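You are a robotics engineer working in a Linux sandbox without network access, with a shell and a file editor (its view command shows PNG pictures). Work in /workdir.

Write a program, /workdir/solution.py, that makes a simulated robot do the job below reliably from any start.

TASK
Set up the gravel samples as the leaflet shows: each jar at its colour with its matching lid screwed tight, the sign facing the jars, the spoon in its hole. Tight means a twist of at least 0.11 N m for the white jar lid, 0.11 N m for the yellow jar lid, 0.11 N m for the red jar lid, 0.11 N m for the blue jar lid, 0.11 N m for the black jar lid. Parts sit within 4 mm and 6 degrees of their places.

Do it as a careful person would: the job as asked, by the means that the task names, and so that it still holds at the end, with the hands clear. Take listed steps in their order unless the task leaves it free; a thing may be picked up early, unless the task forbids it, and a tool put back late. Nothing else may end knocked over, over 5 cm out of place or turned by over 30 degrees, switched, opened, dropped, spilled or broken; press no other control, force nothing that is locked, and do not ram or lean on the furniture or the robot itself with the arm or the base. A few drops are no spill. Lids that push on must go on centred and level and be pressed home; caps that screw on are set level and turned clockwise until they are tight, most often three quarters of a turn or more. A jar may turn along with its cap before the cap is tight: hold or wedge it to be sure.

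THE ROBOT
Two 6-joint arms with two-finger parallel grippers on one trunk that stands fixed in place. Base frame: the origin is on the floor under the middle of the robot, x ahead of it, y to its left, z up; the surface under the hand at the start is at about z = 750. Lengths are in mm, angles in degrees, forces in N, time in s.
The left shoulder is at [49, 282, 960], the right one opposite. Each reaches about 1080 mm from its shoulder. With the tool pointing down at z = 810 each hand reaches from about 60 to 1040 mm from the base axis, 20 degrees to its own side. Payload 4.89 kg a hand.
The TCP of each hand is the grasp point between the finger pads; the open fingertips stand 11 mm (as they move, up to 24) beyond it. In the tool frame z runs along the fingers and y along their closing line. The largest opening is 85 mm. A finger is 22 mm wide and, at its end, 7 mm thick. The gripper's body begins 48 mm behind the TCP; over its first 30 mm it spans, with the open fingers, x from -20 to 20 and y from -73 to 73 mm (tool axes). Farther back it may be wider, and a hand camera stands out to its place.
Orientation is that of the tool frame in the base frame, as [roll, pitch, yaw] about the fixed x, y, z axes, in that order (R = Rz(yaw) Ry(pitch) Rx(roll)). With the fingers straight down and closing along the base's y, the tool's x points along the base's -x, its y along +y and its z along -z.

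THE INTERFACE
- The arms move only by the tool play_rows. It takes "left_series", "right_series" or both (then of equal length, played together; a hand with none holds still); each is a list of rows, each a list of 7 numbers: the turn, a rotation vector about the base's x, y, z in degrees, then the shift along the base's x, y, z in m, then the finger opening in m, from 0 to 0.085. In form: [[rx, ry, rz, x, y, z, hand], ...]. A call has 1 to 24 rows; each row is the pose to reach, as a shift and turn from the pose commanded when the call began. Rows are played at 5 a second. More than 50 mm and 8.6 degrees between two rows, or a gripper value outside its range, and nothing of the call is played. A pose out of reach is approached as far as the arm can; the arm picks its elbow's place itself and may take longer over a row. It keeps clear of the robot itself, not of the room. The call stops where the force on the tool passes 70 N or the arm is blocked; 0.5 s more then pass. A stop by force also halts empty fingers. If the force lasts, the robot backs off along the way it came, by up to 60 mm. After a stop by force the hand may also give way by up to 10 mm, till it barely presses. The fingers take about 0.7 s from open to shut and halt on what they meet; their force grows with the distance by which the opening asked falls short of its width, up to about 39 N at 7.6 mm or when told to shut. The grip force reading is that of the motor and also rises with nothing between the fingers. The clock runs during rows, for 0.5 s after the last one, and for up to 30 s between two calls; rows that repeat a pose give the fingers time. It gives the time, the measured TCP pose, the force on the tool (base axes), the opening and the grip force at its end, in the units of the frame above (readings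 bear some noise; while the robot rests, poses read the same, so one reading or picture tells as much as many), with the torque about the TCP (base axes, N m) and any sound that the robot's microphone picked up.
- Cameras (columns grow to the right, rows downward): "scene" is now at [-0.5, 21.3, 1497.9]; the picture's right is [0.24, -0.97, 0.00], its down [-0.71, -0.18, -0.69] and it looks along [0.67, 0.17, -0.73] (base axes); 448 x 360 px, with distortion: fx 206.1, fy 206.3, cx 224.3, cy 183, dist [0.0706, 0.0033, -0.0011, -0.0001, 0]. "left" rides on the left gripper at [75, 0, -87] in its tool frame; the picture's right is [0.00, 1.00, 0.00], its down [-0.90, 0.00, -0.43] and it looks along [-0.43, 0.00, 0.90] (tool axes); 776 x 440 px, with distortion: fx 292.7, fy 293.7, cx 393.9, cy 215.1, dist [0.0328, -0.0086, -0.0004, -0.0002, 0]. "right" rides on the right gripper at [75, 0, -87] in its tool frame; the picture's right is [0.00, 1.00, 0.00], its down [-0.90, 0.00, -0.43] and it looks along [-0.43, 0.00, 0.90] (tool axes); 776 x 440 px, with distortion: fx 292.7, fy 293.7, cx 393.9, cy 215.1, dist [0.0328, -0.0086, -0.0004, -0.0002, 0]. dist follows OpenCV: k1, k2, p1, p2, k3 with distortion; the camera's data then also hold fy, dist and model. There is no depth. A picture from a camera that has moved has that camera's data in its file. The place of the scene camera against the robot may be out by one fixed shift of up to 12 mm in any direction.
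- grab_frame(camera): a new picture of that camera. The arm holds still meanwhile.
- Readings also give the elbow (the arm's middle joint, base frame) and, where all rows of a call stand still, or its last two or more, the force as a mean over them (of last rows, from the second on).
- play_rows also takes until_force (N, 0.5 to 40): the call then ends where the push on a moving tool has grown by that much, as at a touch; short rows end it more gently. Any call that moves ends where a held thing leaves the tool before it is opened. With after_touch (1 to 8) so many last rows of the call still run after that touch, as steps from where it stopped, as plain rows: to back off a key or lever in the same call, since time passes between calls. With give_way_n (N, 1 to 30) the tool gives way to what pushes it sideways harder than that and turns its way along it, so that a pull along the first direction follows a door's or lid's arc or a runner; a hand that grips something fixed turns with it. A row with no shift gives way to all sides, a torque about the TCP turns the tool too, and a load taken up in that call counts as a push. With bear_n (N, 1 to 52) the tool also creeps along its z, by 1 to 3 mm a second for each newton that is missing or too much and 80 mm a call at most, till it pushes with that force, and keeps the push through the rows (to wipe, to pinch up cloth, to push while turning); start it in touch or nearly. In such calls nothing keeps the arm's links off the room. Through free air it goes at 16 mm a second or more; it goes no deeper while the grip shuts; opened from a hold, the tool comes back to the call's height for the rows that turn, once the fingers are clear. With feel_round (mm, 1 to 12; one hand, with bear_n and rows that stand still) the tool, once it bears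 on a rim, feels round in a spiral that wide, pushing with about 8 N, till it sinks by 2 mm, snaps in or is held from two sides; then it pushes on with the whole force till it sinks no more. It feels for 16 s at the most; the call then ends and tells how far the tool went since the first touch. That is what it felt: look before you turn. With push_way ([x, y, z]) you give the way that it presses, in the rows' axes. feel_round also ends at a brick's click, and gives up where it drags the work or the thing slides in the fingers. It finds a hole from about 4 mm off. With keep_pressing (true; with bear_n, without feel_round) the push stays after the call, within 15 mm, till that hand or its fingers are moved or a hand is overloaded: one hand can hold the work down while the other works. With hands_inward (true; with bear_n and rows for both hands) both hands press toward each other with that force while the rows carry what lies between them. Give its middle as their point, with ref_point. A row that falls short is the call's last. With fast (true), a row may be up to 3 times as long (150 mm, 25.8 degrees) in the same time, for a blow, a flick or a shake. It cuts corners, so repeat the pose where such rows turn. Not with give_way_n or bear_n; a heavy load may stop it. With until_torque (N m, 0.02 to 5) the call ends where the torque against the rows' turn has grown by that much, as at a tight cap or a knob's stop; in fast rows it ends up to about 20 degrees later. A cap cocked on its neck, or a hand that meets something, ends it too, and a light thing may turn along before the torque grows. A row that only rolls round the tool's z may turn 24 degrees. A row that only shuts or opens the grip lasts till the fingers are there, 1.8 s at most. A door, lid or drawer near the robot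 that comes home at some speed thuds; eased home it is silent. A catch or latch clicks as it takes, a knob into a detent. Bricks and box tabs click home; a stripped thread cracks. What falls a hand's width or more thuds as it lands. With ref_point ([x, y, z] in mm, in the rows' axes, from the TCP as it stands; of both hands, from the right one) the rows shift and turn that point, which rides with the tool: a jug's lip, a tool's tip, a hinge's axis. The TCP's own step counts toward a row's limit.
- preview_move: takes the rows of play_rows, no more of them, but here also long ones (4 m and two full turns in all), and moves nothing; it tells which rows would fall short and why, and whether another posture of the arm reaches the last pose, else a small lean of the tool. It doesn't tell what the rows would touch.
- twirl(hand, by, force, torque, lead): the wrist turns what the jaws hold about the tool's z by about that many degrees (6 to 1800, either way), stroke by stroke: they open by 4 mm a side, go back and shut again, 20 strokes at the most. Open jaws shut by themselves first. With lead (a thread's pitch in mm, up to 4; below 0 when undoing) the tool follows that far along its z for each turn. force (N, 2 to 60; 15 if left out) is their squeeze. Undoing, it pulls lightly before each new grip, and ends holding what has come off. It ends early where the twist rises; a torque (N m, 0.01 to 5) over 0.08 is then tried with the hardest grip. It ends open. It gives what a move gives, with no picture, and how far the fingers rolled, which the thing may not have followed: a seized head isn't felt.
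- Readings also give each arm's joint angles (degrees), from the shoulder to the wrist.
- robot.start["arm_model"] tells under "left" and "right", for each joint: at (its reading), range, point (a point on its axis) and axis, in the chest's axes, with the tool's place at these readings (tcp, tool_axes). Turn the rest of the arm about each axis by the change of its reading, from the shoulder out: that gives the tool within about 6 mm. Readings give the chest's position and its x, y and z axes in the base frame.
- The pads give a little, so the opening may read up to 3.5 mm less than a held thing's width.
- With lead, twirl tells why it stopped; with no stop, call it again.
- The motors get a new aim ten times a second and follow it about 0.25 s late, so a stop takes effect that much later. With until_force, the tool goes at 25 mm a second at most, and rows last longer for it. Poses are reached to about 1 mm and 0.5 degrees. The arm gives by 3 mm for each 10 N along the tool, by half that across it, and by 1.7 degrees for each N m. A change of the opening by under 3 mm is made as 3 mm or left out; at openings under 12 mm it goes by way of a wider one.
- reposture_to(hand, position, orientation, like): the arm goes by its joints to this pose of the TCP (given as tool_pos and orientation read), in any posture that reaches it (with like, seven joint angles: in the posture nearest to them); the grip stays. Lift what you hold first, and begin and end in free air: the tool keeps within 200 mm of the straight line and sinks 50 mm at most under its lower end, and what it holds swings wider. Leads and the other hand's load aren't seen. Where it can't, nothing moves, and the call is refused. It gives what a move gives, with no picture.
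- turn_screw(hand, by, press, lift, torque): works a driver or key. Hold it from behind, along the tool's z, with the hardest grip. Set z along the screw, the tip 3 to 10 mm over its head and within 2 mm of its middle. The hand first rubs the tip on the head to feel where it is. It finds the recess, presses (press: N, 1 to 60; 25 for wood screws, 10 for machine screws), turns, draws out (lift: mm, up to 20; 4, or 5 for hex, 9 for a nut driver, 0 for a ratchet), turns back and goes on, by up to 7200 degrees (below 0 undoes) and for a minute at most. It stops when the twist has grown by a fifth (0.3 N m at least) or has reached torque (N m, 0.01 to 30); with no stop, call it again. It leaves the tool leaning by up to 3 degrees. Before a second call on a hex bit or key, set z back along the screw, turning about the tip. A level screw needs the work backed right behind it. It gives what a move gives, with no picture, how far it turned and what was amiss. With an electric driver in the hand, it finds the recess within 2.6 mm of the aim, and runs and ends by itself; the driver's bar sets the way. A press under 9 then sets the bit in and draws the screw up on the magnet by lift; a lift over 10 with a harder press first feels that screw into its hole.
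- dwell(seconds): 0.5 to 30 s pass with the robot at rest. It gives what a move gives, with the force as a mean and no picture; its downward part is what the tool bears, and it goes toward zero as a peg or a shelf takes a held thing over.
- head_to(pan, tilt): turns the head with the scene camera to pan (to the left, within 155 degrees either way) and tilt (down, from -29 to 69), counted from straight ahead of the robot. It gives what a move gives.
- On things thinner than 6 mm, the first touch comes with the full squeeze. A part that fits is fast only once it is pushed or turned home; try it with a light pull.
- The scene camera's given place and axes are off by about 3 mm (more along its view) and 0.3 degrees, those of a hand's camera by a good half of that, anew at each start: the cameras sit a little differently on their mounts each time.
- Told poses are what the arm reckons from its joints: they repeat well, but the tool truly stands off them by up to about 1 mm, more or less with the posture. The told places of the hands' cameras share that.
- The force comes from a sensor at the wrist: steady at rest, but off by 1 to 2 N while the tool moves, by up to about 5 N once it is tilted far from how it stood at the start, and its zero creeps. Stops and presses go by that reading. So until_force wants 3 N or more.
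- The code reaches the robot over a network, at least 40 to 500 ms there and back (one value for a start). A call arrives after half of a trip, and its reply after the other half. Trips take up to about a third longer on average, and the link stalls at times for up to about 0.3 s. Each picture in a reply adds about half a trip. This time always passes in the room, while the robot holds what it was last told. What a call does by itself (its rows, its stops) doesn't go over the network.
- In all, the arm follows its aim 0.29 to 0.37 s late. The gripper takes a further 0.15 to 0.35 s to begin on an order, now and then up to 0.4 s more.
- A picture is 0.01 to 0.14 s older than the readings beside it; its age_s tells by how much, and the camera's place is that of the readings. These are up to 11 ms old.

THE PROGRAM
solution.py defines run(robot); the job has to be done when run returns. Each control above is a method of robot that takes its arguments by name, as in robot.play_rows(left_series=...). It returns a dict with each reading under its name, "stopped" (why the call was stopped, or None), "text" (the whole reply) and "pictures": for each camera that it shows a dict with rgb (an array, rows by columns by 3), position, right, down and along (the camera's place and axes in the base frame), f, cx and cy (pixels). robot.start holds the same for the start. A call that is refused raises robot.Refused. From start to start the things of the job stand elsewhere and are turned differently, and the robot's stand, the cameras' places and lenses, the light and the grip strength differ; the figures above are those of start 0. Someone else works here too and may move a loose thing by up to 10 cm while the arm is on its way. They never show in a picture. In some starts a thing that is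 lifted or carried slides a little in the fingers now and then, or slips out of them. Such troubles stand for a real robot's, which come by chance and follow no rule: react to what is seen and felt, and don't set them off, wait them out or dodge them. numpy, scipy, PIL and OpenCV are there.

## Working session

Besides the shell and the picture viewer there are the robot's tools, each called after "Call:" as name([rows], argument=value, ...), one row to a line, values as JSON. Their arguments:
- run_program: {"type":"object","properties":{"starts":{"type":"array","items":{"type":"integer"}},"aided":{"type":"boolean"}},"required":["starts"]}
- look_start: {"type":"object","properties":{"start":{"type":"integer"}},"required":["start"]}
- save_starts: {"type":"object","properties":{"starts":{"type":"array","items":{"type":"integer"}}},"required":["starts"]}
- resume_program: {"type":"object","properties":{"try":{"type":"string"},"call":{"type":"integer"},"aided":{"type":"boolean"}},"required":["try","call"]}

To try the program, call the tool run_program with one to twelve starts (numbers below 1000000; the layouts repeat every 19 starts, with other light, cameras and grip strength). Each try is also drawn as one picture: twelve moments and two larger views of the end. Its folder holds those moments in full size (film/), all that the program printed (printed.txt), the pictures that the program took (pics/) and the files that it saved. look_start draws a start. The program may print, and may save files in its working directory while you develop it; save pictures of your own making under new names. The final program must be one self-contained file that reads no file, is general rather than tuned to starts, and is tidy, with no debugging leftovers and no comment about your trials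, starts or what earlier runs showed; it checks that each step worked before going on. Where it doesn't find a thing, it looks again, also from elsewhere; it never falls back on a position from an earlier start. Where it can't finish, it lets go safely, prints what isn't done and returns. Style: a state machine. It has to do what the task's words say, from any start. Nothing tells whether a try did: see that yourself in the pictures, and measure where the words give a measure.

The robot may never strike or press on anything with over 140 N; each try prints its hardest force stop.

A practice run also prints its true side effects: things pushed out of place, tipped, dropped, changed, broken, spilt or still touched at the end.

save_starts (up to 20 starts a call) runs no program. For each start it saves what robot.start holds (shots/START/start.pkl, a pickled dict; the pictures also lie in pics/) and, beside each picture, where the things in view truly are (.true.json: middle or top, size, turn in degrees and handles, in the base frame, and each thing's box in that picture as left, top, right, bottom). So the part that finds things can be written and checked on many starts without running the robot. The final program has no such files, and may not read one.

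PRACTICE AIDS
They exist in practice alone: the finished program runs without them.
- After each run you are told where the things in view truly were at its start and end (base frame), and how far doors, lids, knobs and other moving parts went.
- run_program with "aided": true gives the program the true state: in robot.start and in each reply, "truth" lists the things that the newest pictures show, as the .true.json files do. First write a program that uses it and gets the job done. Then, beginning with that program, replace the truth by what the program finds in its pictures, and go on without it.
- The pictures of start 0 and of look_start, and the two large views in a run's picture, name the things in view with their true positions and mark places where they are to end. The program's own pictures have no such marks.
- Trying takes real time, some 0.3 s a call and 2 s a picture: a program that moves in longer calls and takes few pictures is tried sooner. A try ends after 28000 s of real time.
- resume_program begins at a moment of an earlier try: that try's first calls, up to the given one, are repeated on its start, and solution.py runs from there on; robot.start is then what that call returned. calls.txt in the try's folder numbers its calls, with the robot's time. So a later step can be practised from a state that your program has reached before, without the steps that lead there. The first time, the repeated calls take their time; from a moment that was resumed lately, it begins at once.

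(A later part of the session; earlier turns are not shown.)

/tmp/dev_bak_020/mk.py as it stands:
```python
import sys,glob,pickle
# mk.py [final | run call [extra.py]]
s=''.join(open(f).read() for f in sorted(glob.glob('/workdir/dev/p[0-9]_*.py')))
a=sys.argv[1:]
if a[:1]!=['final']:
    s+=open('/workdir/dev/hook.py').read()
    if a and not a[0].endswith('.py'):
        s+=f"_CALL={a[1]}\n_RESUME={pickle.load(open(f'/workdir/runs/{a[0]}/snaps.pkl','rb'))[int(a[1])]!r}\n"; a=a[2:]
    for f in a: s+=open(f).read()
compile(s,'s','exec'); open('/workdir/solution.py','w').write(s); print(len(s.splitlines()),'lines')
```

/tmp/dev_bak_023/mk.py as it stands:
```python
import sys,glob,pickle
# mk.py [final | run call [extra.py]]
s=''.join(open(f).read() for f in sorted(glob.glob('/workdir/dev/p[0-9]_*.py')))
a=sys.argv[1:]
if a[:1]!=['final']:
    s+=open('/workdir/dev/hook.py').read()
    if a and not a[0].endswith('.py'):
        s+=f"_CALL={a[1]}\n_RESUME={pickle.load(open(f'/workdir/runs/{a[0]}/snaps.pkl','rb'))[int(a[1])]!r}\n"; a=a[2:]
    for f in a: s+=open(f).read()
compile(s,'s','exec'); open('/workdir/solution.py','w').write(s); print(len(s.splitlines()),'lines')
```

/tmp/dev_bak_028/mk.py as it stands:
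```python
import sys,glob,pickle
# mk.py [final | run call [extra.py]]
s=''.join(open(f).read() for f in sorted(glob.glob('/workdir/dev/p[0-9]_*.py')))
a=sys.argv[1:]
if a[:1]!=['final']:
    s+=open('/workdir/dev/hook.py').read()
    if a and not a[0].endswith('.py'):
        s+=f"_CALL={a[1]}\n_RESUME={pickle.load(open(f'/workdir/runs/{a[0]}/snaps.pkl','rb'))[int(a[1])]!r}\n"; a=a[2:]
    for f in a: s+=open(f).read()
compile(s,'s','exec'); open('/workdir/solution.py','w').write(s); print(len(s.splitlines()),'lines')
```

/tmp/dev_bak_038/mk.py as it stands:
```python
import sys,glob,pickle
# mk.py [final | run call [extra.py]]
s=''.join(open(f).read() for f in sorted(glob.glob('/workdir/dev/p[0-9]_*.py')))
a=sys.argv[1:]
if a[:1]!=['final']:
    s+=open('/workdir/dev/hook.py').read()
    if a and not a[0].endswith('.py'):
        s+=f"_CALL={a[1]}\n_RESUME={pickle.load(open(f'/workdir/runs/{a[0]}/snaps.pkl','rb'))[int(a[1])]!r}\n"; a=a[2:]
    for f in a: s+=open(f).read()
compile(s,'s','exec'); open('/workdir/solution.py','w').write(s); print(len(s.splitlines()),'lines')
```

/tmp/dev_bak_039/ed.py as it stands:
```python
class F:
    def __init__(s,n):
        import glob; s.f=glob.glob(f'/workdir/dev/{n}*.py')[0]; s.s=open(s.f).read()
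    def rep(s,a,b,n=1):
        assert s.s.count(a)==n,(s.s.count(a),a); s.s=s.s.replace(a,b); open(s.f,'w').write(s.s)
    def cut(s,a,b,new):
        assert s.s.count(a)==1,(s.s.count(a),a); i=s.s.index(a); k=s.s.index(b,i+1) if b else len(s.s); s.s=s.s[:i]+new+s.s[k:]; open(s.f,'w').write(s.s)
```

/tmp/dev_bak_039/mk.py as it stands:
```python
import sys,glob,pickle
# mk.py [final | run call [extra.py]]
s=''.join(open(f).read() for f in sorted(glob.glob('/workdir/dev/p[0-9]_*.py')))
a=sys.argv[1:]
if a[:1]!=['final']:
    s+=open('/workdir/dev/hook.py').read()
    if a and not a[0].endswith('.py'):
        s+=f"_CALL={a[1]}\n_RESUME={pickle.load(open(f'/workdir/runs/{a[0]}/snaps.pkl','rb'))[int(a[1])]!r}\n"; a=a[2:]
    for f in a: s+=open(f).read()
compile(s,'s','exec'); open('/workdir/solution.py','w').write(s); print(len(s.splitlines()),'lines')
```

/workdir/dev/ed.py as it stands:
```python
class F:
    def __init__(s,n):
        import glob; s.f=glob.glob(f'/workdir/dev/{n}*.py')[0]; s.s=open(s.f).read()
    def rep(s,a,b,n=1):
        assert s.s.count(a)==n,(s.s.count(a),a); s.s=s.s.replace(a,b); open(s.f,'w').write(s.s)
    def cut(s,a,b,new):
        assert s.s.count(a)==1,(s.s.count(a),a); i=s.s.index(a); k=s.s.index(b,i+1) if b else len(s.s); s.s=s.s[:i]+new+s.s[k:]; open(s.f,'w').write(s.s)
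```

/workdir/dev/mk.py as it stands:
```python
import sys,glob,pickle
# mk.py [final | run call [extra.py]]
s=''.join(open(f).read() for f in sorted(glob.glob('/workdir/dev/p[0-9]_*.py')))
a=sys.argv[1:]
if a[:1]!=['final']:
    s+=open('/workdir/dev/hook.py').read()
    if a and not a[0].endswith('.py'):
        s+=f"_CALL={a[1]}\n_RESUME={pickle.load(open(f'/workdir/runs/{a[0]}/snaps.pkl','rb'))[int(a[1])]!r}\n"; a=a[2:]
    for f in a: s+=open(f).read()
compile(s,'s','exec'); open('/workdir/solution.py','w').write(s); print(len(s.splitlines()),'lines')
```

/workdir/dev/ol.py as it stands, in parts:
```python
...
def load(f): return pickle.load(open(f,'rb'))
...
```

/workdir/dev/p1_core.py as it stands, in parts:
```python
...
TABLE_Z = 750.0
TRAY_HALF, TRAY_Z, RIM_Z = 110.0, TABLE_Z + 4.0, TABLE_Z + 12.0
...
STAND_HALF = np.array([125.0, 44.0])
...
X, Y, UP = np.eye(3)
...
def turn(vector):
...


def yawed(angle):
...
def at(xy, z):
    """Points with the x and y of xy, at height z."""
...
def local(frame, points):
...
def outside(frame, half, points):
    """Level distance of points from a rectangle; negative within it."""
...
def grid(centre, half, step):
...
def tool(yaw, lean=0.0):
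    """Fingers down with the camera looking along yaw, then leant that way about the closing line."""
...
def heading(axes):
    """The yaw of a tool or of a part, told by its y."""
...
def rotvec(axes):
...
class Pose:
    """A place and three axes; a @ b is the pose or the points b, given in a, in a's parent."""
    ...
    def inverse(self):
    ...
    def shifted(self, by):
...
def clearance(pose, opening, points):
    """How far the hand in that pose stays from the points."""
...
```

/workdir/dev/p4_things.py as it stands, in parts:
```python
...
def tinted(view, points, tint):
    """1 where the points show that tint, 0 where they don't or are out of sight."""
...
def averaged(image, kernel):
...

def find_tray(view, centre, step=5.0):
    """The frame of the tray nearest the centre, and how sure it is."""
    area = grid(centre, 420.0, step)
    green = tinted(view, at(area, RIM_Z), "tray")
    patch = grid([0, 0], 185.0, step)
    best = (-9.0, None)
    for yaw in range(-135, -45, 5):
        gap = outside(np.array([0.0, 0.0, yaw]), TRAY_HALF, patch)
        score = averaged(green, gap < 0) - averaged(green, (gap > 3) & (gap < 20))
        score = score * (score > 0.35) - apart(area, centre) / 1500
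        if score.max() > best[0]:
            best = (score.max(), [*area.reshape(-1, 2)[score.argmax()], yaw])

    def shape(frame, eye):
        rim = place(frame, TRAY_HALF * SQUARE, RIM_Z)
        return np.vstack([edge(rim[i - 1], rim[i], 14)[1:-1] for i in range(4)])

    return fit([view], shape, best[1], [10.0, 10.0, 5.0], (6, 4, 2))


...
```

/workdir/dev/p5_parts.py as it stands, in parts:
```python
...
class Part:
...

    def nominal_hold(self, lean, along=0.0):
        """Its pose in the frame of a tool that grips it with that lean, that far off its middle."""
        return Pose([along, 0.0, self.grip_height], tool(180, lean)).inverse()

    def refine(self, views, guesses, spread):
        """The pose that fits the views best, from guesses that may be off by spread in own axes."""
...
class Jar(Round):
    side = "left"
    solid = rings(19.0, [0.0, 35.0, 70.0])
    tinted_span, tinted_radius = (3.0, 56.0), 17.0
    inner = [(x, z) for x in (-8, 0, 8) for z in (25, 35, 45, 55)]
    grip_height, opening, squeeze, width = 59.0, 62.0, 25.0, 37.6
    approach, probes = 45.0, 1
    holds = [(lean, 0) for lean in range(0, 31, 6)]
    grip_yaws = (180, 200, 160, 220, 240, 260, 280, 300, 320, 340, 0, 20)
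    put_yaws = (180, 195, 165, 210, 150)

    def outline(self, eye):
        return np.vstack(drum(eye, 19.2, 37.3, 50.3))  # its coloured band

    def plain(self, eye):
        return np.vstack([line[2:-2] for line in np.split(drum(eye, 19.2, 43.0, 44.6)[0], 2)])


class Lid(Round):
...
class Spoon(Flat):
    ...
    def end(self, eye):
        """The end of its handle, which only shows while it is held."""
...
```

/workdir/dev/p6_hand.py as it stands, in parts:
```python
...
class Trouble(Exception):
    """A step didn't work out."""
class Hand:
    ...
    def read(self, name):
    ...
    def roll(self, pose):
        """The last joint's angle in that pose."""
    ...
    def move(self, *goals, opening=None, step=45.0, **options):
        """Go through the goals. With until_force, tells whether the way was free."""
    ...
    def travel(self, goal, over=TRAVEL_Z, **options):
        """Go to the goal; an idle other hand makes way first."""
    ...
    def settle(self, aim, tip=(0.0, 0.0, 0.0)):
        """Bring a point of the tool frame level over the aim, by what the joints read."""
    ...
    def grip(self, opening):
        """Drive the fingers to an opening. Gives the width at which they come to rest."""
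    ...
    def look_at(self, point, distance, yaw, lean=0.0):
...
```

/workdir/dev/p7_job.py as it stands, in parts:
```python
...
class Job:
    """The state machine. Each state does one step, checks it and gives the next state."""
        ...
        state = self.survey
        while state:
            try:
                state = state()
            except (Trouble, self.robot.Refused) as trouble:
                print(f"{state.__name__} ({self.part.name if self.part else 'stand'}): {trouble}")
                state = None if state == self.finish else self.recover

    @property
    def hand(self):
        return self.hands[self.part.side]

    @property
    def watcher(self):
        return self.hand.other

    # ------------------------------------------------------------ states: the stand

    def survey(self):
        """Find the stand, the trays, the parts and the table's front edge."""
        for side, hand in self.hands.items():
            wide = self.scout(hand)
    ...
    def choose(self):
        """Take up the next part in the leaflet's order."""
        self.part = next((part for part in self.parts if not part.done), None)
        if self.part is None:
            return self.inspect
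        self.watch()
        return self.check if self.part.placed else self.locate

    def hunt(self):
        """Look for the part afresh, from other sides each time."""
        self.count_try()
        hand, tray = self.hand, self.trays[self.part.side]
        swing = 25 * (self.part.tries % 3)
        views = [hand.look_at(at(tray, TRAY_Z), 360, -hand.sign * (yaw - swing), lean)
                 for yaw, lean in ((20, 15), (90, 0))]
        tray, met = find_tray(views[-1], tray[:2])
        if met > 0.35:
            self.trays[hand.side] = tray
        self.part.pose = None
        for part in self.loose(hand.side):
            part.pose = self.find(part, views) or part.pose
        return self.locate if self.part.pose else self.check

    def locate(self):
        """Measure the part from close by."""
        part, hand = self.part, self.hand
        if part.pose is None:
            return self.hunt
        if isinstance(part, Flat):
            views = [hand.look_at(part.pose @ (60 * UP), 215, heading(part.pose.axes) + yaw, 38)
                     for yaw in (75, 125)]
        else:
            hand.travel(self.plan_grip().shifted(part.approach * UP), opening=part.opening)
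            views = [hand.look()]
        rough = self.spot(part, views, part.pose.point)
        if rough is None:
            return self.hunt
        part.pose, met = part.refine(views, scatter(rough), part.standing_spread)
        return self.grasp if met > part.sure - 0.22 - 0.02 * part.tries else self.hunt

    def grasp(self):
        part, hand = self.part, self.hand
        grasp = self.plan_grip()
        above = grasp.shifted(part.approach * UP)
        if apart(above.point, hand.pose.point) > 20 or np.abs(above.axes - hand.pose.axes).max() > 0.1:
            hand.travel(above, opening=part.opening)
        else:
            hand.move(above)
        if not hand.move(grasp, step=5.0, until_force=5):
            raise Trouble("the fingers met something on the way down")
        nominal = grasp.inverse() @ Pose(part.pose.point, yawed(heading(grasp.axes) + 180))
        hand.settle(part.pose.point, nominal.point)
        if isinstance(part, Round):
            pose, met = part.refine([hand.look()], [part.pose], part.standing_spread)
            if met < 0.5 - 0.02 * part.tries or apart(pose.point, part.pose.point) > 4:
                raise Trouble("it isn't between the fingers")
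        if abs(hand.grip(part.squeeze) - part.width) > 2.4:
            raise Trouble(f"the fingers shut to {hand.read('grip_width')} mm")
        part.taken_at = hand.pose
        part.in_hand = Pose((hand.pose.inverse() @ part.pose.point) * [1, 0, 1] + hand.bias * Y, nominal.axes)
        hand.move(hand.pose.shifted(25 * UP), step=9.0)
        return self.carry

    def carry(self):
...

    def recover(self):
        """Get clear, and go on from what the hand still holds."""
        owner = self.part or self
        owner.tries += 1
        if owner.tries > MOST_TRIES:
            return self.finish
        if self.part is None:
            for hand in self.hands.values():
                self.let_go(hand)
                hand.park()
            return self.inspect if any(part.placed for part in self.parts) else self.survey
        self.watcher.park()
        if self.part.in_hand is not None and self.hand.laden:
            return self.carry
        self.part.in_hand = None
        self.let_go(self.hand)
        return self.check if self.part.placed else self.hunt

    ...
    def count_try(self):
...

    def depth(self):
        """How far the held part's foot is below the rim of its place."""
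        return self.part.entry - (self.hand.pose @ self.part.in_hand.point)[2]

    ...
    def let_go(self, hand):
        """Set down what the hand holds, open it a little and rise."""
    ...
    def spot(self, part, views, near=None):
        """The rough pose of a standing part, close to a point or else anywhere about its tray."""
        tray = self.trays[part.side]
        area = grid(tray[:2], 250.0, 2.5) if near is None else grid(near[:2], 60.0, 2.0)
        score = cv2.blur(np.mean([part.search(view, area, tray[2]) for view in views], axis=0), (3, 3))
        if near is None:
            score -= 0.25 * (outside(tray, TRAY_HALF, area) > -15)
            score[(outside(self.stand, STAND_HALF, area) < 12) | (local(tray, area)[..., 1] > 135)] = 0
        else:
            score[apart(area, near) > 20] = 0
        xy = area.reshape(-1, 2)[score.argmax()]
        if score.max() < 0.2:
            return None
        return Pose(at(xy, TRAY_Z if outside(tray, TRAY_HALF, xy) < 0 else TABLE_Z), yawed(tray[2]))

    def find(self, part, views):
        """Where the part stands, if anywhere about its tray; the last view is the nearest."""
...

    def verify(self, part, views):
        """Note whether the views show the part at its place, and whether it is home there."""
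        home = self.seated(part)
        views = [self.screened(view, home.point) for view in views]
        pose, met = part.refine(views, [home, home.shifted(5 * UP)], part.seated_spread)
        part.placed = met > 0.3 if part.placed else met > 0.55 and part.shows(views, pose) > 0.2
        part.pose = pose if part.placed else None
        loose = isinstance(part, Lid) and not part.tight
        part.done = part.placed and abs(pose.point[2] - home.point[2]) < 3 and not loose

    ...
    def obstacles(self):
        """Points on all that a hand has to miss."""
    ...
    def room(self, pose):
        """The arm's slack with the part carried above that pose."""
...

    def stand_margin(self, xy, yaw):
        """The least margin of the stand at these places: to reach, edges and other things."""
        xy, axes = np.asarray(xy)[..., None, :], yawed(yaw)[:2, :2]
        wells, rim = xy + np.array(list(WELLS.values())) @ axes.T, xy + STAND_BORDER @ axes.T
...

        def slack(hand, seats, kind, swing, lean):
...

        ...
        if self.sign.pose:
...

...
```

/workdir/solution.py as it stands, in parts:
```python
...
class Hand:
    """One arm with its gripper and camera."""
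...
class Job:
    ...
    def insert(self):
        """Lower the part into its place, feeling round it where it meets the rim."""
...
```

View /tmp/m85.png

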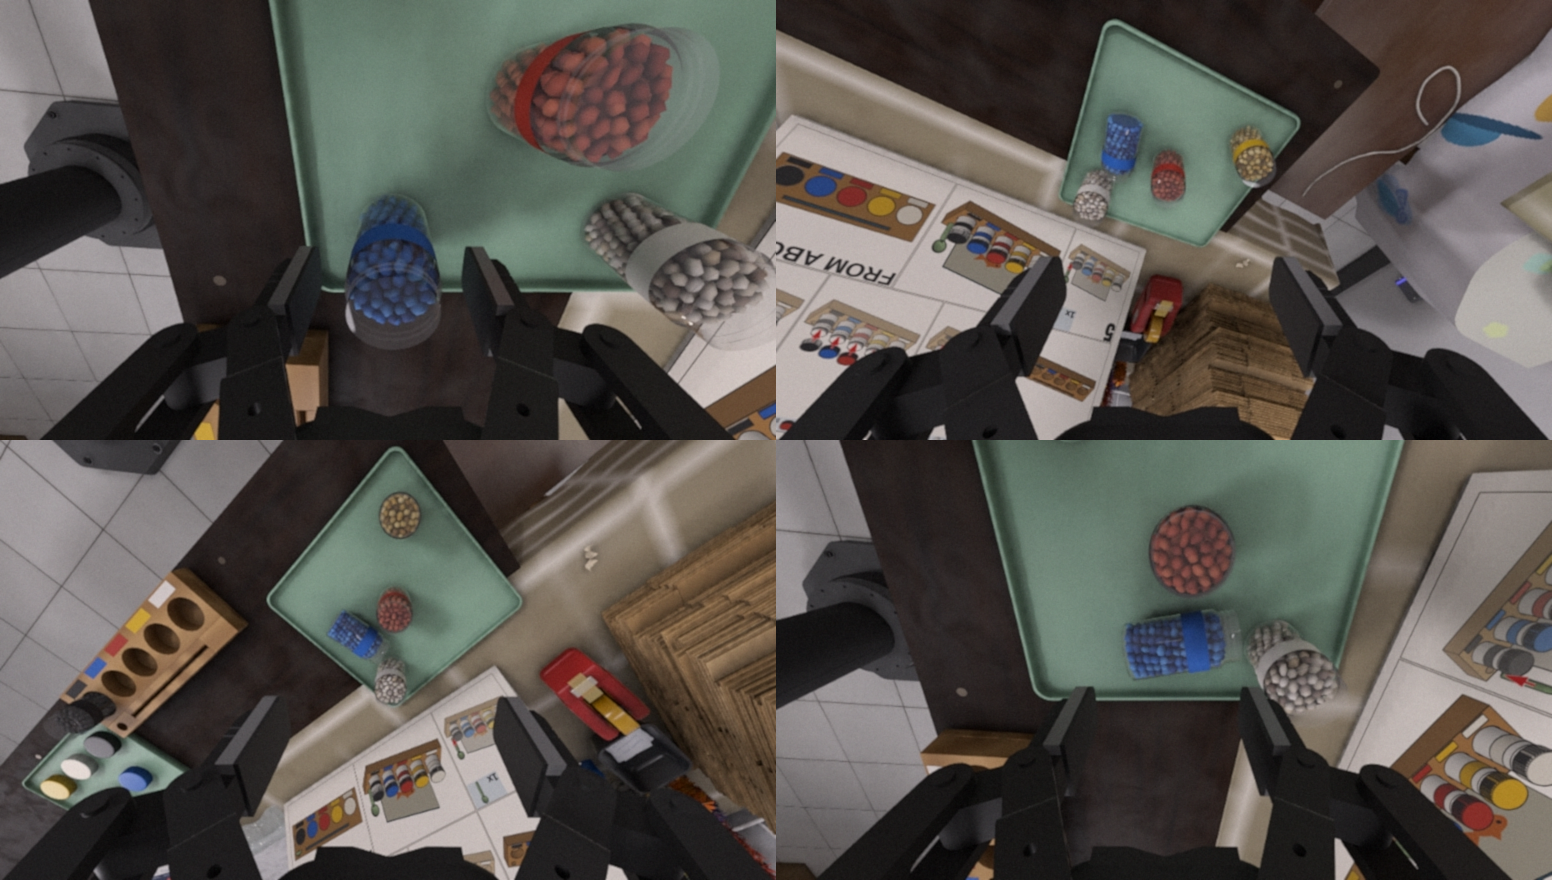

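```bash
cd /workdir && for f in $(grep -l "left the tool\|slipped" runs/*/printed.txt); do echo "$(dirname $f | cut -d/ -f2): $(grep -h 'left the tool\|slipped' $f | cut -d: -f1 | tr '\n' ';') -> $(grep -h 'All parts\|Not done' $f | cut -c1-50)"; done; cat dev/hook.py; python3 - <<'E'
import pickle,glob
s=pickle.load(open(sorted(glob.glob('/workdir/shots/*/start.pkl'))[0],'rb'))
print(s['arm_model']['left']['range'])
import sys; sys.path.insert(0,'/workdir')
import solution as S
class R: start=s
h=S.Hand(R,'left'); print(h.base,h.length,h.offset,h.upper,h.fore,h.wrist)
E
ls dev
```

```text
013_start0: carry (yellow jar); -> Not done: yellow lid, red lid, blue lid, black lid
019_start10: screw (black lid); -> All parts are in place.
019_start11: screw (black lid); -> All parts are in place.
020_start22: arrange (stand); -> Not done: sign
022_start27: arrange (stand); -> All parts are in place.
022_start28: carry (sign); -> All parts are in place.
022_start35: screw (white lid);screw (yellow lid); -> All parts are in place.
028_start40: carry (blue jar); -> All parts are in place.
028_start46: arrange (stand); -> All parts are in place.
029_start58: arrange (stand);carry (red jar); -> All parts are in place.
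029_start60: carry (white jar); -> All parts are in place.
038_start64: carry (red jar); -> All parts are in place.
038_start69: carry (black jar); -> All parts are in place.
039_start85: carry (blue jar); -> Not done: blue jar, red jar, yellow jar, white jar

# ================= dev hook (never in the final file)
import pickle as _pk, time as _tm, traceback as _tb, sys as _sys
np.set_printoptions(precision=1, suppress=True, linewidth=250)
_run = run
def run(robot):
    global fit
    L = open('log.txt', 'w'); meta = []; T = {}; S = dict(n=0, t=0, job=None)
    def log(*a): L.write(' '.join(str(x) for x in a) + '\n'); L.flush()
    def tname(p): return {'Jar': f'{p.colour} gravel jar', 'Lid': f'{p.colour} jar lid', 'Sign': 'gravel sign', 'Spoon': 'green sample spoon'}[type(p).__name__]
    def note(r):
        for t in r.get('truth') or []:
            t.setdefault('tilt', 0); t.setdefault('yaw', 0); o = T.get(t['name']); T[t['name']] = t; j = S['job']
            mine = j and j.part and tname(j.part) == t['name']
            if o and not mine and (np.abs(np.subtract(o['centre'], t['centre'])).max() > 2.5 or abs(o['tilt'] - t['tilt']) > 5):
                log('   MOVED', t['name'], o['centre'], '->', t['centre'], o['yaw'], '->', t['yaw'], 'tilt', t['tilt'])
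    note(robot.start); globals().update(_T=T, _log=log)
    class R:
        start = robot.start; Refused = robot.Refused
        def __getattr__(s, k):
            def call(**kw):
                S['n'] += 1; r = getattr(robot, k)(**kw); S['t'] = r.get('time', S['t']); note(r)
                if k == 'play_rows':
                    h = 'left' if 'left_series' in kw else 'right'; rows = kw[h + '_series']; a = np.array
                    txt = [x for x in r['text'].split('\n') if not x.startswith(('left_', 'right_', 'time', 'chest', 'head', 'left joints allow', 'right joints allow'))]
                    log(f"  {S['n']} t{r['time']} {h[0]} {len(rows)}r", a(rows[-1]) * [1, 1, 1, 1e3, 1e3, 1e3, 1e3], {k: v for k, v in kw.items() if 'series' not in k} or '', '>', a(r[h + '_tool_pos']), a(r[h + '_orientation']),
                        'F', a(r[h + '_force']), 'M', r[h + '_moment'], 'w', r[h + '_grip_width'], r[h + '_finger_force'], ' '.join(txt)[:260].replace('the force on the tool changed by as much as was asked', 'TOUCH'))
                return r
            return call
    look = Hand.look
    def look2(h):
        v = look(h); j = S['job']
        meta.append(dict(n=S['n'], side=h.side, mount=h.mount, gain=h.gain, state=S.get('state'), part=j.part and j.part.name, truth=dict(T), stand=j.stand, trays=dict(j.trays), table=j.table,
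                         placed=[p.name for p in j.parts if p.placed], hands={k: (x.pose.point, x.pose.axes, x.read('grip_width')) for k, x in j.hands.items()},
                         in_hand=j.part and j.part.in_hand and (j.part.in_hand.point, j.part.in_hand.axes)))
        _pk.dump(meta, open('meta.pkl', 'wb')); log(f"  {S['n']} look {h.side}")
        return v
    Hand.look = look2
    refine = Part.refine
    def refine2(p, views, guesses, spread):
        po, met = refine(p, views, guesses, spread); t = T.get(tname(p)); c = po @ [0, 0, p.solid[:, 2].max() / 2]; d = guesses[0].inverse() @ po
        log('   FIT', p.name, len(guesses), 'met %.2f' % met, c, 'd', d.point, rotvec(d.axes), *(('err', c - t['centre'], 'tilt', t['tilt']) if t else ()))
        return po, met
    Part.refine = refine2
    fit0 = fit
    def fit(views, shape, guess, *a):
        q, met = fit0(views, shape, guess, *a); t = T.get('wooden sample stand')
        if shape is stand_shape: log('   STAND met %.2f' % met, q, *(('err', q - [*t['centre'][:2], t['yaw']]) if t else ()))
        return q, met
    def wrapst(name):
        f = getattr(Job, name)
        def g(j):
            S['state'] = name; t0 = _tm.process_time(); log(f"== {name} {j.part.name if j.part else ''} call {S['n']} t{S['t']}")
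            snap = dict(parts=[{k: ((v.point, v.axes) if isinstance(v, Pose) else v) for k, v in p.__dict__.items()} for p in j.parts], part=j.part and j.parts.index(j.part), state=name,
                        job={k: v for k, v in j.__dict__.items() if k in ('stand', 'table', 'trays', 'tries')}, hands={k: dict(mount=h.mount, gain=h.gain, opening=h.opening) for k, h in j.hands.items()})
            S.setdefault('snaps', {}).setdefault(S['n'], _pk.dumps(snap)); _pk.dump(S['snaps'], open('snaps.pkl', 'wb'))
            try: return f(j)
            except Exception as e: log('!! ', type(e).__name__, e); raise
        g.__name__ = name; setattr(Job, name, g)
    for name in _STATES:
        if hasattr(Job, name): wrapst(name)
    S['job'] = j = Job(R())
    if _RESUME:
        snap = _pk.loads(_RESUME); j.__dict__.update(snap['job']); S['n'] = _CALL
        for p, d in zip(j.parts, snap['parts']): p.__dict__.update({k: (Pose(*v) if k in ('pose', 'in_hand', 'taken_at') and v else v) for k, v in d.items()})
        for k, d in snap['hands'].items(): j.hands[k].__dict__.update(d)
        j.part = None if snap['part'] is None else j.parts[snap['part']]
        def first():
            del j.survey
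            return _FIRST(j, log) or getattr(j, snap['state'])
        j.survey = first
    try: j.run()
    except Exception: print(_tb.format_exc()[-300:]); log(_tb.format_exc())
    log('END', {k: (t['centre'], t['yaw'], t['tilt']) for k, t in T.items()})
    print('t', S['t'], 'calls', S['n'], 'cpu', round(_tm.process_time()))
_STATES = 'survey arrange gauge choose hunt locate grasp carry align insert screw release check steady inspect recover finish rescue'.split()
_RESUME = None
_FIRST = lambda j, log: None
[[-170.0, 170.0], [-95.0, 112.0], [0.0, 0.0], [2.0, 164.0], [-66.0, 273.0], [-170.0, 170.0], [-175.0, 175.0]]
[ 59.884 420.088 960.   ] 241.98165 -134.0393160677925 424.97587967177634 392.01677944779556 100.03876531982655
arm0.py
base.py
cal.pkl
e1.py
e2.py
e3.py
e4.py
e5.py
ed.py
ends.py
hook.py
lg.sh
ln.sh
mk.py
ol.py
old
p1_core.py
p2_view.py
p3_stand.py
p4_things.py
p5_parts.py
p6_hand.py
p7_job.py
pr.sh
reach.py
show.py
strokes.py
t1.py
t2.py
t20.py
t21.py
t22.py
t23.py
t24.py
t25.py
t26.py
t27.py
t28.py
t29.py
t3.py
t30.py
t31.py
t32.py
t33.py
t34.py
t4.py
t5.py
vis0.py
x1.py
x2.py
x3.py
x4.py
x_off.py
x_sign.py
x_tip.py
```

```bash
cd /workdir && python3 - <<'E'
exec(open('dev/ed.py').read())
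f=F('p4')
f.rep('''def find_tray(view, centre, step=5.0):
''','''def search_rectangle(image, half, yaw, step):
    """How well a rectangle at that turn is filled, and nothing round it, at each place of an image."""
    patch = grid([0, 0], step * np.ceil((1.5 * np.max(half) + 20) / step), step)
    gap = outside(np.array([0.0, 0.0, yaw]), half, patch)
    return averaged(image, gap < 0) - averaged(image, (gap > 3) & (gap < 20))


def find_tray(view, centre, step=5.0):
''')
f.rep('''    patch = grid([0, 0], 185.0, step)
    best = (-9.0, None)
    for yaw in range(-135, -45, 5):
        gap = outside(np.array([0.0, 0.0, yaw]), TRAY_HALF, patch)
        score = averaged(green, gap < 0) - averaged(green, (gap > 3) & (gap < 20))
''','''    best = (-9.0, None)
    for yaw in range(-135, -45, 5):
        score = search_rectangle(green, TRAY_HALF, yaw, step)
''')
f=F('p5')
f.rep('''    def nominal_hold(self, lean, along=0.0):
''','''    @property
    def fallen(self):
        return self.pose is not None and self.pose.axes[2, 2] < 0.5

    def nominal_hold(self, lean, along=0.0):
''')
f.rep('''    put_yaws = (180, 195, 165, 210, 150)

''','''    put_yaws = (180, 195, 165, 210, 150)
    lying_spread = (2, 4, 4, 6, 0.5, 0)
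    gravel_half = np.array([29.0, 18.0])

    def lying(self, point, yaw):
        """Its pose on its side, with the middle of its gravel over the point and its foot along yaw."""
        return Pose(point, yawed(yaw) @ turn(-90 * Y)) @ Pose([19.0, 0.0, -31.0])

''')
f=F('p7')
f.rep('''        """Take up the next part in the leaflet's order."""
        self.part = next((part for part in self.parts if not part.done), None)
''','''        """Take up the next part in the leaflet's order; a fallen jar waits till its tray is clear."""
        self.part = min((part for part in self.parts if not part.done),
                        key=lambda part: (not isinstance(part, Jar), part.fallen), default=None)
''')
f.rep('''            part.pose = self.find(part, views) or part.pose
        return self.locate if self.part.pose else self.check
''','''            part.pose = self.find_fallen(part, views) or self.find(part, views) or part.pose
        if self.part.fallen:
            return self.choose
        return self.locate if self.part.pose else self.check
''')
f.rep('''            return self.hunt
        if isinstance(part, Flat):
            views = [hand.look_at(part.pose @ (60 * UP)''','''            return self.hunt
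        if part.fallen:
            return self.rescue
        if isinstance(part, Flat):
            views = [hand.look_at(part.pose @ (60 * UP)''')
f.rep('''        if abs(hand.grip(part.squeeze) - part.width) > 2.4:
            raise Trouble(f"the fingers shut to {hand.read('grip_width')} mm")
        part.taken_at = hand.pose
        part.in_hand = Pose((hand.pose.inverse() @ part.pose.point) * [1, 0, 1] + hand.bias * Y, nominal.axes)
        hand.move(hand.pose.shifted(25 * UP), step=9.0)
        return self.carry
''','''        self.take(nominal.axes)
        return self.carry
''')
f.rep('''    def recover(self):
''','''    def rescue(self):
        """Take a fallen jar from its mouth's end, so that tipping the hand back stands it up."""
        jar, hand = self.part, self.hand
        views = [hand.look_at(jar.pose @ (35 * UP), 250, yaw) for yaw in (-20, -110)]
        jar.pose = self.find_fallen(jar, views)
        if jar.pose is None:
            return self.hunt
        miss = self.handy().inverse() @ jar.pose
        if np.linalg.norm(miss.point) > 45 or np.linalg.norm(rotvec(miss.axes)) > 10:
            return self.shift
        hold = jar.nominal_hold(30, 7)
        grasp = jar.pose @ hold.inverse()
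        self.straddle(grasp)
        self.take(hold.axes)
        return self.carry

    def shift(self):
        """Lay a fallen jar where the hand can get at its mouth's end."""
        self.count_try()
        jar, hand = self.part, self.hand
        grasp = self.plan_shift()
        self.straddle(grasp)
        self.take(grasp.axes.T @ jar.pose.axes)
        jar.pose = self.handy()
        jar.taken_at = jar.pose @ jar.in_hand.inverse()
        self.let_go(hand)
        return self.rescue

    def recover(self):
''')
f.rep('''        if self.part.in_hand is not None and self.hand.laden:
            return self.carry
        self.part.in_hand = None
        self.let_go(self.hand)
''','''        held = self.part.in_hand
        if held and self.hand.laden and held.axes[2, 2] < -0.6:  # gripped from its top
            return self.carry
        self.let_go(self.hand)
        self.part.in_hand = None
''')
f.rep('''    def depth(self):
''','''    def straddle(self, grasp):
        """Bring the open fingers down round a fallen jar."""
        self.hand.travel(grasp.shifted(45 * UP), opening=self.part.opening)
        if not self.hand.move(grasp, step=5.0, until_force=5):
            raise Trouble("the fingers met something on the way down")
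        self.hand.settle(grasp.point)

    def take(self, axes):
        """Grip the part, which has these axes in the tool frame, and lift it a little."""
        part, hand = self.part, self.hand
        if abs(hand.grip(part.squeeze) - part.width) > 2.4:
            raise Trouble(f"the fingers shut to {hand.read('grip_width')} mm")
        part.taken_at = hand.pose
        part.in_hand = Pose((hand.pose.inverse() @ part.pose.point) * [1, 0, 1] + hand.bias * Y, axes)
        hand.move(hand.pose.shifted(25 * UP), step=9.0)

    def depth(self):
''')
f.rep('''        if score.max() < 0.2:
            return None
        return Pose(at(xy, TRAY_Z if outside(tray, TRAY_HALF, xy) < 0 else TABLE_Z), yawed(tray[2]))
''','''        return Pose(self.ground(part, xy), yawed(tray[2])) if score.max() >= 0.2 else None

    def ground(self, part, xy):
        """The point at xy on the part's tray, or else on the table."""
        return at(xy, TRAY_Z if outside(self.trays[part.side], TRAY_HALF, xy) < 0 else TABLE_Z)
''')
f.rep('''    def verify(self, part, views):
''','''    def find_fallen(self, part, views):
        """Where the part lies, if it is a jar on its side somewhere about its tray or the stand."""
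        if not isinstance(part, Jar):
            return None
        tray, step, yaws = self.trays[part.side], 2.5, range(0, 180, 6)
        area = grid((tray[:2] + self.stand[:2]) / 2, 320.0, step)
        free = ((outside(self.stand, STAND_HALF, area) > 12) & (local(tray, area)[..., 1] < 135)
                & (outside(self.trays[Lid.side], TRAY_HALF, area) > 0) & (local(self.table, area)[..., 0] > 0))
        gravel = np.min([cv2.blur(tinted(view, at(area, TRAY_Z + 19), part.tint), (3, 3)) for view in views], 0)
        scores = np.array([search_rectangle(gravel, part.gravel_half, yaw, step) * free for yaw in yaws])
        k, i, j = np.unravel_index(scores.argmax(), scores.shape)
        guesses = [part.lying(self.ground(part, area[i, j]), yaws[k] + flip) @ Pose(shift * UP)
                   for shift in (0, -3, 3, -6, 6) for flip in (0, 180)]
        pose, met = part.refine(views, guesses, part.lying_spread)
        return part.lying(self.ground(part, pose @ (31 * UP)), heading(pose.axes)) if met > 0.55 else None

    def verify(self, part, views):
''')
f.rep('''    def stand_margin(self, xy, yaw):
''','''    def handy(self):
        """How a fallen jar has to lie: amid its tray, its mouth obliquely toward the arm."""
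        tray = self.trays[self.part.side]
        way = tray[:2] - self.hand.base[:2]
        return self.part.lying(at(tray, TRAY_Z), np.degrees(np.arctan2(way[1], way[0])) + 38)

    def plan_shift(self):
        """A grip across the middle of a fallen jar that suits both where it lies and where it goes."""
        hand, points = self.hand, self.obstacles()
        options = []
        for yaw in (0, 180):
            for lean in range(-30, 31, 10):
                poses = [Pose(jar @ (31 * UP) + 15 * UP, tool(heading(jar.axes) + yaw, lean))
                         for jar in (self.part.pose, self.handy())]
                margin = min(min(self.room(pose), 168 - abs(hand.roll(pose)),
                                 4 * clearance(pose, self.part.opening, points) + 12, 15) for pose in poses)
                options.append((margin - 0.1 * abs(lean), poses[0]))
        return max(options, key=lambda option: option[0])[1]

    def stand_margin(self, xy, yaw):
''')
E
sed -i "s/finish rescue'/finish rescue shift'/" dev/hook.py
cat > dev/x_lay.py <<'E'

# dev only: gently lay the last jar on its side at a random place, then let the job find and place it
def _setup():
    choose0, init0 = Job.choose, Job.__init__
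    def init(j, robot):
        init0(j, robot)
        j.rng = np.random.default_rng(int(abs(sum(robot.start['left_tool_pos'])) * 10) + int(np.asarray(robot.start['pictures']['left']['rgb']).sum() % 9973))
        j.victim = j.parts.pop(j.rng.integers(5)); j.parts.insert(4, j.victim); j.laid = False
    def choose(j):
        v = j.victim
        if v.done: return j.finish
        nxt = choose0(j)
        if j.part is not v or j.laid: return nxt
        j.laid = True; hand = j.hand
        s = j.locate
        while s != j.grasp: s = s()
        # stand it mid-tray first, then take it slanted and lay it down
        j.grasp(); tray = j.trays['left']
        v.pose = Pose(at(tray, TRAY_Z), yawed(150)); v.taken_at = v.pose @ v.in_hand.inverse(); j.let_go(hand)
        hold = v.nominal_hold(30, 7); j.straddle(v.pose @ hold.inverse()); j.take(hold.axes)
        v.pose = j.handy(); v.taken_at = v.pose @ v.in_hand.inverse(); j.let_go(hand)
        for n in range(3):
            views = [hand.look_at(v.pose @ (35 * UP), 250, yaw) for yaw in (-20, -110)]
            seen = j.find_fallen(v, views); _log('LAID', n, _T[f'{v.colour} gravel jar'], seen and (seen @ (35 * UP), heading(seen.axes)), heading(v.pose.axes))
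            if seen is None: break
            v.pose = seen
            while True:
                xy = tray[:2] + j.rng.uniform([-100, -330], [90, 90]); goal = v.lying(j.ground(v, xy), j.rng.uniform(-180, 180))
                pts = goal @ v.solid; o = outside(tray, TRAY_HALF, pts)
                if (o.max() < -8 or o.min() > 8) and outside(j.stand, STAND_HALF, pts).min() > 35 and outside(j.trays['right'], TRAY_HALF, pts).min() > 40 \
                        and local(j.table, pts)[:, 0].min() > 30 and hand.slack(Pose(at(xy, 905), tool(0))) > 5: break
            j.handy = lambda: goal
            j.shift(); del j.handy; v.tries = 0
            if n < 2:
                keep = v.pose; v.tries = n; j.hunt(); _log('HUNT', n, _T[f'{v.colour} gravel jar']['centre'], v.fallen, v.pose and (v.pose @ (35 * UP), heading(v.pose.axes)), heading(keep.axes))
                v.pose = v.pose if v.fallen else keep; v.tries = 0
        v.pose = None; _log('GO')
        return j.hunt
    Job.__init__, Job.choose = init, choose
_setup()
E
python3 dev/mk.py; awk 'length>110' dev/p[0-9]_*.py
```

```text
1650 lines
                & (outside(self.trays[Lid.side], TRAY_HALF, area) > 0) & (local(self.table, area)[..., 0] > 0))
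        gravel = np.min([cv2.blur(tinted(view, at(area, TRAY_Z + 19), part.tint), (3, 3)) for view in views], 0)
```

Call:
run_program(starts=[85], aided=true)

```text
start 85: the program ran to its end; ended at 780 s after 360 calls; force stops 0; side effects: none; picture: runs/040_start85/film.png
truly, at the start (base frame, mm): wooden sample stand middle [874.0, 100.0, 764.0], turned -133.0 degrees; white gravel jar middle [929.0, 305.0, 789.0], turned -85.0 degrees; yellow gravel jar middle [794.0, 430.0, 789.0], turned -85.0 degrees; red gravel jar middle [861.0, 368.0, 789.0], turned -85.0 degrees; blue gravel jar middle [805.0, 295.0, 789.0], turned -85.0 degrees; black gravel jar middle [917.0, 441.0, 789.0], turned -85.0 degrees; gravel sign middle [901.0, -150.0, 816.0], turned -90.0 degrees; green sample spoon middle [895.0, -252.0, 806.0], turned -90.0 degrees; white jar lid middle [752.0, -170.0, 761.0], turned -90.0 degrees; yellow jar lid middle [752.0, -238.0, 761.0], turned -90.0 degrees; red jar lid middle [820.0, -205.0, 761.0], turned -90.0 degrees; blue jar lid middle [820.0, -130.0, 761.0], turned -90.0 degrees; black jar lid middle [752.0, -102.0, 761.0], turned -90.0 degrees; lid tray middle [820.0, -170.0, 760.0], turned -90.0 degrees; jar tray middle [861.0, 368.0, 756.0], turned -85.0 degrees; tare key middle [994.0, -315.0, 777.0], slid to -0.0 (shut 0.0, open 2.0)
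truly, at the end (base frame, mm): wooden sample stand middle [726.0, 87.0, 764.0], turned -90.0 degrees; white gravel jar middle [721.0, 184.0, 793.0], turned -97.0 degrees; yellow gravel jar middle [721.0, 136.0, 793.0], turned -98.0 degrees; red gravel jar middle [721.0, 88.0, 793.0], turned -91.0 degrees; blue gravel jar middle [721.0, 40.0, 793.0], turned -91.0 degrees; black gravel jar middle [720.0, -8.0, 793.0], turned -96.0 degrees; gravel sign middle [758.0, 88.0, 820.0], turned -90.0 degrees; green sample spoon middle [759.0, -22.0, 810.0], turned -91.0 degrees; white jar lid middle [721.0, 184.0, 825.0], turned 179.0 degrees; yellow jar lid middle [721.0, 136.0, 825.0], turned 162.0 degrees; red jar lid middle [721.0, 88.0, 825.0], turned 177.0 degrees; blue jar lid middle [721.0, 40.0, 825.0], turned -176.0 degrees; black jar lid middle [720.0, -8.0, 825.0], turned 164.0 degrees; jar tray middle [861.0, 368.0, 756.0], turned -85.0 degrees
truly, parts that move: tare key slides from 0 (shut) to 2 (open) mm: -0 at the start, -0 to -0 on the way, -0 at the end; on/off key slides from 0 (shut) to 2 (open) mm: -0 at the start, -0 to -0 on the way, -0 at the end; box near wall turns from 0 (shut) to 90 (open) degrees: -0 at the start, -0 to -0 on the way, -0 at the end
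All parts are in place.
t 780.4 calls 360 cpu 60
```

```bash
cd /workdir && grep '^== ' runs/040_start85/log.txt | sed -n 1,16p; cat > dev/x_hunt.py <<'E'
def _FIRST(j, log):
    j.stand = np.array([723., 82., -90.])
    for h in j.hands.values(): h.opening = min(h.read('grip_width'), 85.0)
    return j.recover
E
N=$(grep '^== grasp blue jar' runs/040_start85/log.txt | awk '{print $6}'); echo $N; python3 dev/mk.py 040_start85 $N dev/x_hunt.py; sed -n 56,74p runs/039_start85/calls.txt | tr '\n' ';'
```

```text
== survey  call 0 t0
== arrange  call 12 t29.1
== arrange  call 25 t59.8
== gauge  call 25 t59.8
== choose  call 43 t99.2
== locate black jar call 44 t101.8
== grasp black jar call 46 t105.6
== carry black jar call 52 t116.7
== align black jar call 54 t123.3
== insert black jar call 56 t123.3
== release black jar call 61 t138.2
== check black jar call 63 t142.4
== choose black jar call 64 t142.4
== locate blue jar call 65 t144.2
== grasp blue jar call 67 t147.6
== carry blue jar call 72 t155.4
67
1656 lines
56 130.6 s play_rows;57 135.2 s play_rows;58 137.1 s play_rows;59 139.5 s play_rows;60 139.6 s grab_frame;61 141.2 s play_rows;62 144.6 s play_rows;63 144.8 s grab_frame;64 146.2 s play_rows;65 148.8 s play_rows;66 148.9 s grab_frame;67 150.9 s play_rows;68 152.5 s play_rows;69 154.6 s play_rows;70 157.4 s play_rows;71 159.0 s play_rows;72 163.1 s play_rows;73 163.2 s grab_frame;74 166.1 s play_rows;
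```

Call:
resume_program(try="039_start85", call=71, aided=true)

```text
start 85: the program ran to its end; ended at 902 s after 348 calls; force stops 0; side effects: none; picture: runs/041_start85/film.png
truly, at the start (base frame, mm): wooden sample stand middle [874.0, 100.0, 764.0], turned -133.0 degrees; white gravel jar middle [929.0, 305.0, 789.0], turned -85.0 degrees; yellow gravel jar middle [794.0, 430.0, 789.0], turned -85.0 degrees; red gravel jar middle [861.0, 368.0, 789.0], turned -85.0 degrees; blue gravel jar middle [805.0, 295.0, 789.0], turned -85.0 degrees; black gravel jar middle [917.0, 441.0, 789.0], turned -85.0 degrees; gravel sign middle [901.0, -150.0, 816.0], turned -90.0 degrees; green sample spoon middle [895.0, -252.0, 806.0], turned -90.0 degrees; white jar lid middle [752.0, -170.0, 761.0], turned -90.0 degrees; yellow jar lid middle [752.0, -238.0, 761.0], turned -90.0 degrees; red jar lid middle [820.0, -205.0, 761.0], turned -90.0 degrees; blue jar lid middle [820.0, -130.0, 761.0], turned -90.0 degrees; black jar lid middle [752.0, -102.0, 761.0], turned -90.0 degrees; lid tray middle [820.0, -170.0, 760.0], turned -90.0 degrees; jar tray middle [861.0, 368.0, 756.0], turned -85.0 degrees; tare key middle [994.0, -315.0, 777.0], slid to -0.0 (shut 0.0, open 2.0)
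truly, at the end (base frame, mm): wooden sample stand middle [726.0, 83.0, 764.0], turned -90.0 degrees; white gravel jar middle [721.0, 180.0, 793.0], turned -135.0 degrees; yellow gravel jar middle [721.0, 132.0, 793.0], turned -97.0 degrees; red gravel jar middle [721.0, 83.0, 793.0], turned -86.0 degrees; blue gravel jar middle [721.0, 36.0, 793.0], turned 161.0 degrees; black gravel jar middle [720.0, -12.0, 793.0], turned -96.0 degrees; gravel sign middle [760.0, 84.0, 821.0], turned -90.0 degrees; green sample spoon middle [758.0, -25.0, 810.0], turned -90.0 degrees; white jar lid middle [721.0, 180.0, 825.0], turned -176.0 degrees; yellow jar lid middle [721.0, 132.0, 825.0], turned 164.0 degrees; red jar lid middle [721.0, 83.0, 825.0], turned -174.0 degrees; blue jar lid middle [721.0, 36.0, 825.0], turned -178.0 degrees; black jar lid middle [720.0, -12.0, 825.0], turned 163.0 degrees; jar tray middle [861.0, 368.0, 756.0], turned -85.0 degrees
truly, parts that move: tare key slides from 0 (shut) to 2 (open) mm: -0 at the start, -0 to -0 on the way, -0 at the end; on/off key slides from 0 (shut) to 2 (open) mm: -0 at the start, -0 to -0 on the way, -0 at the end; tape roll turns from 0 (shut) to 360 (open) degrees: 0 at the start, 0 to 0 on the way, 0 at the end; box near wall turns from 0 (shut) to 90 (open) degrees: -0 at the start, -0 to -0 on the way, -0 at the end
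carry (blue jar): the left hand was stopped: stopped in row 1 (left hand): the held thing left the tool; the commanded pose is now the measured one
All parts are in place.
t 902.2 calls 415 cpu 39
```

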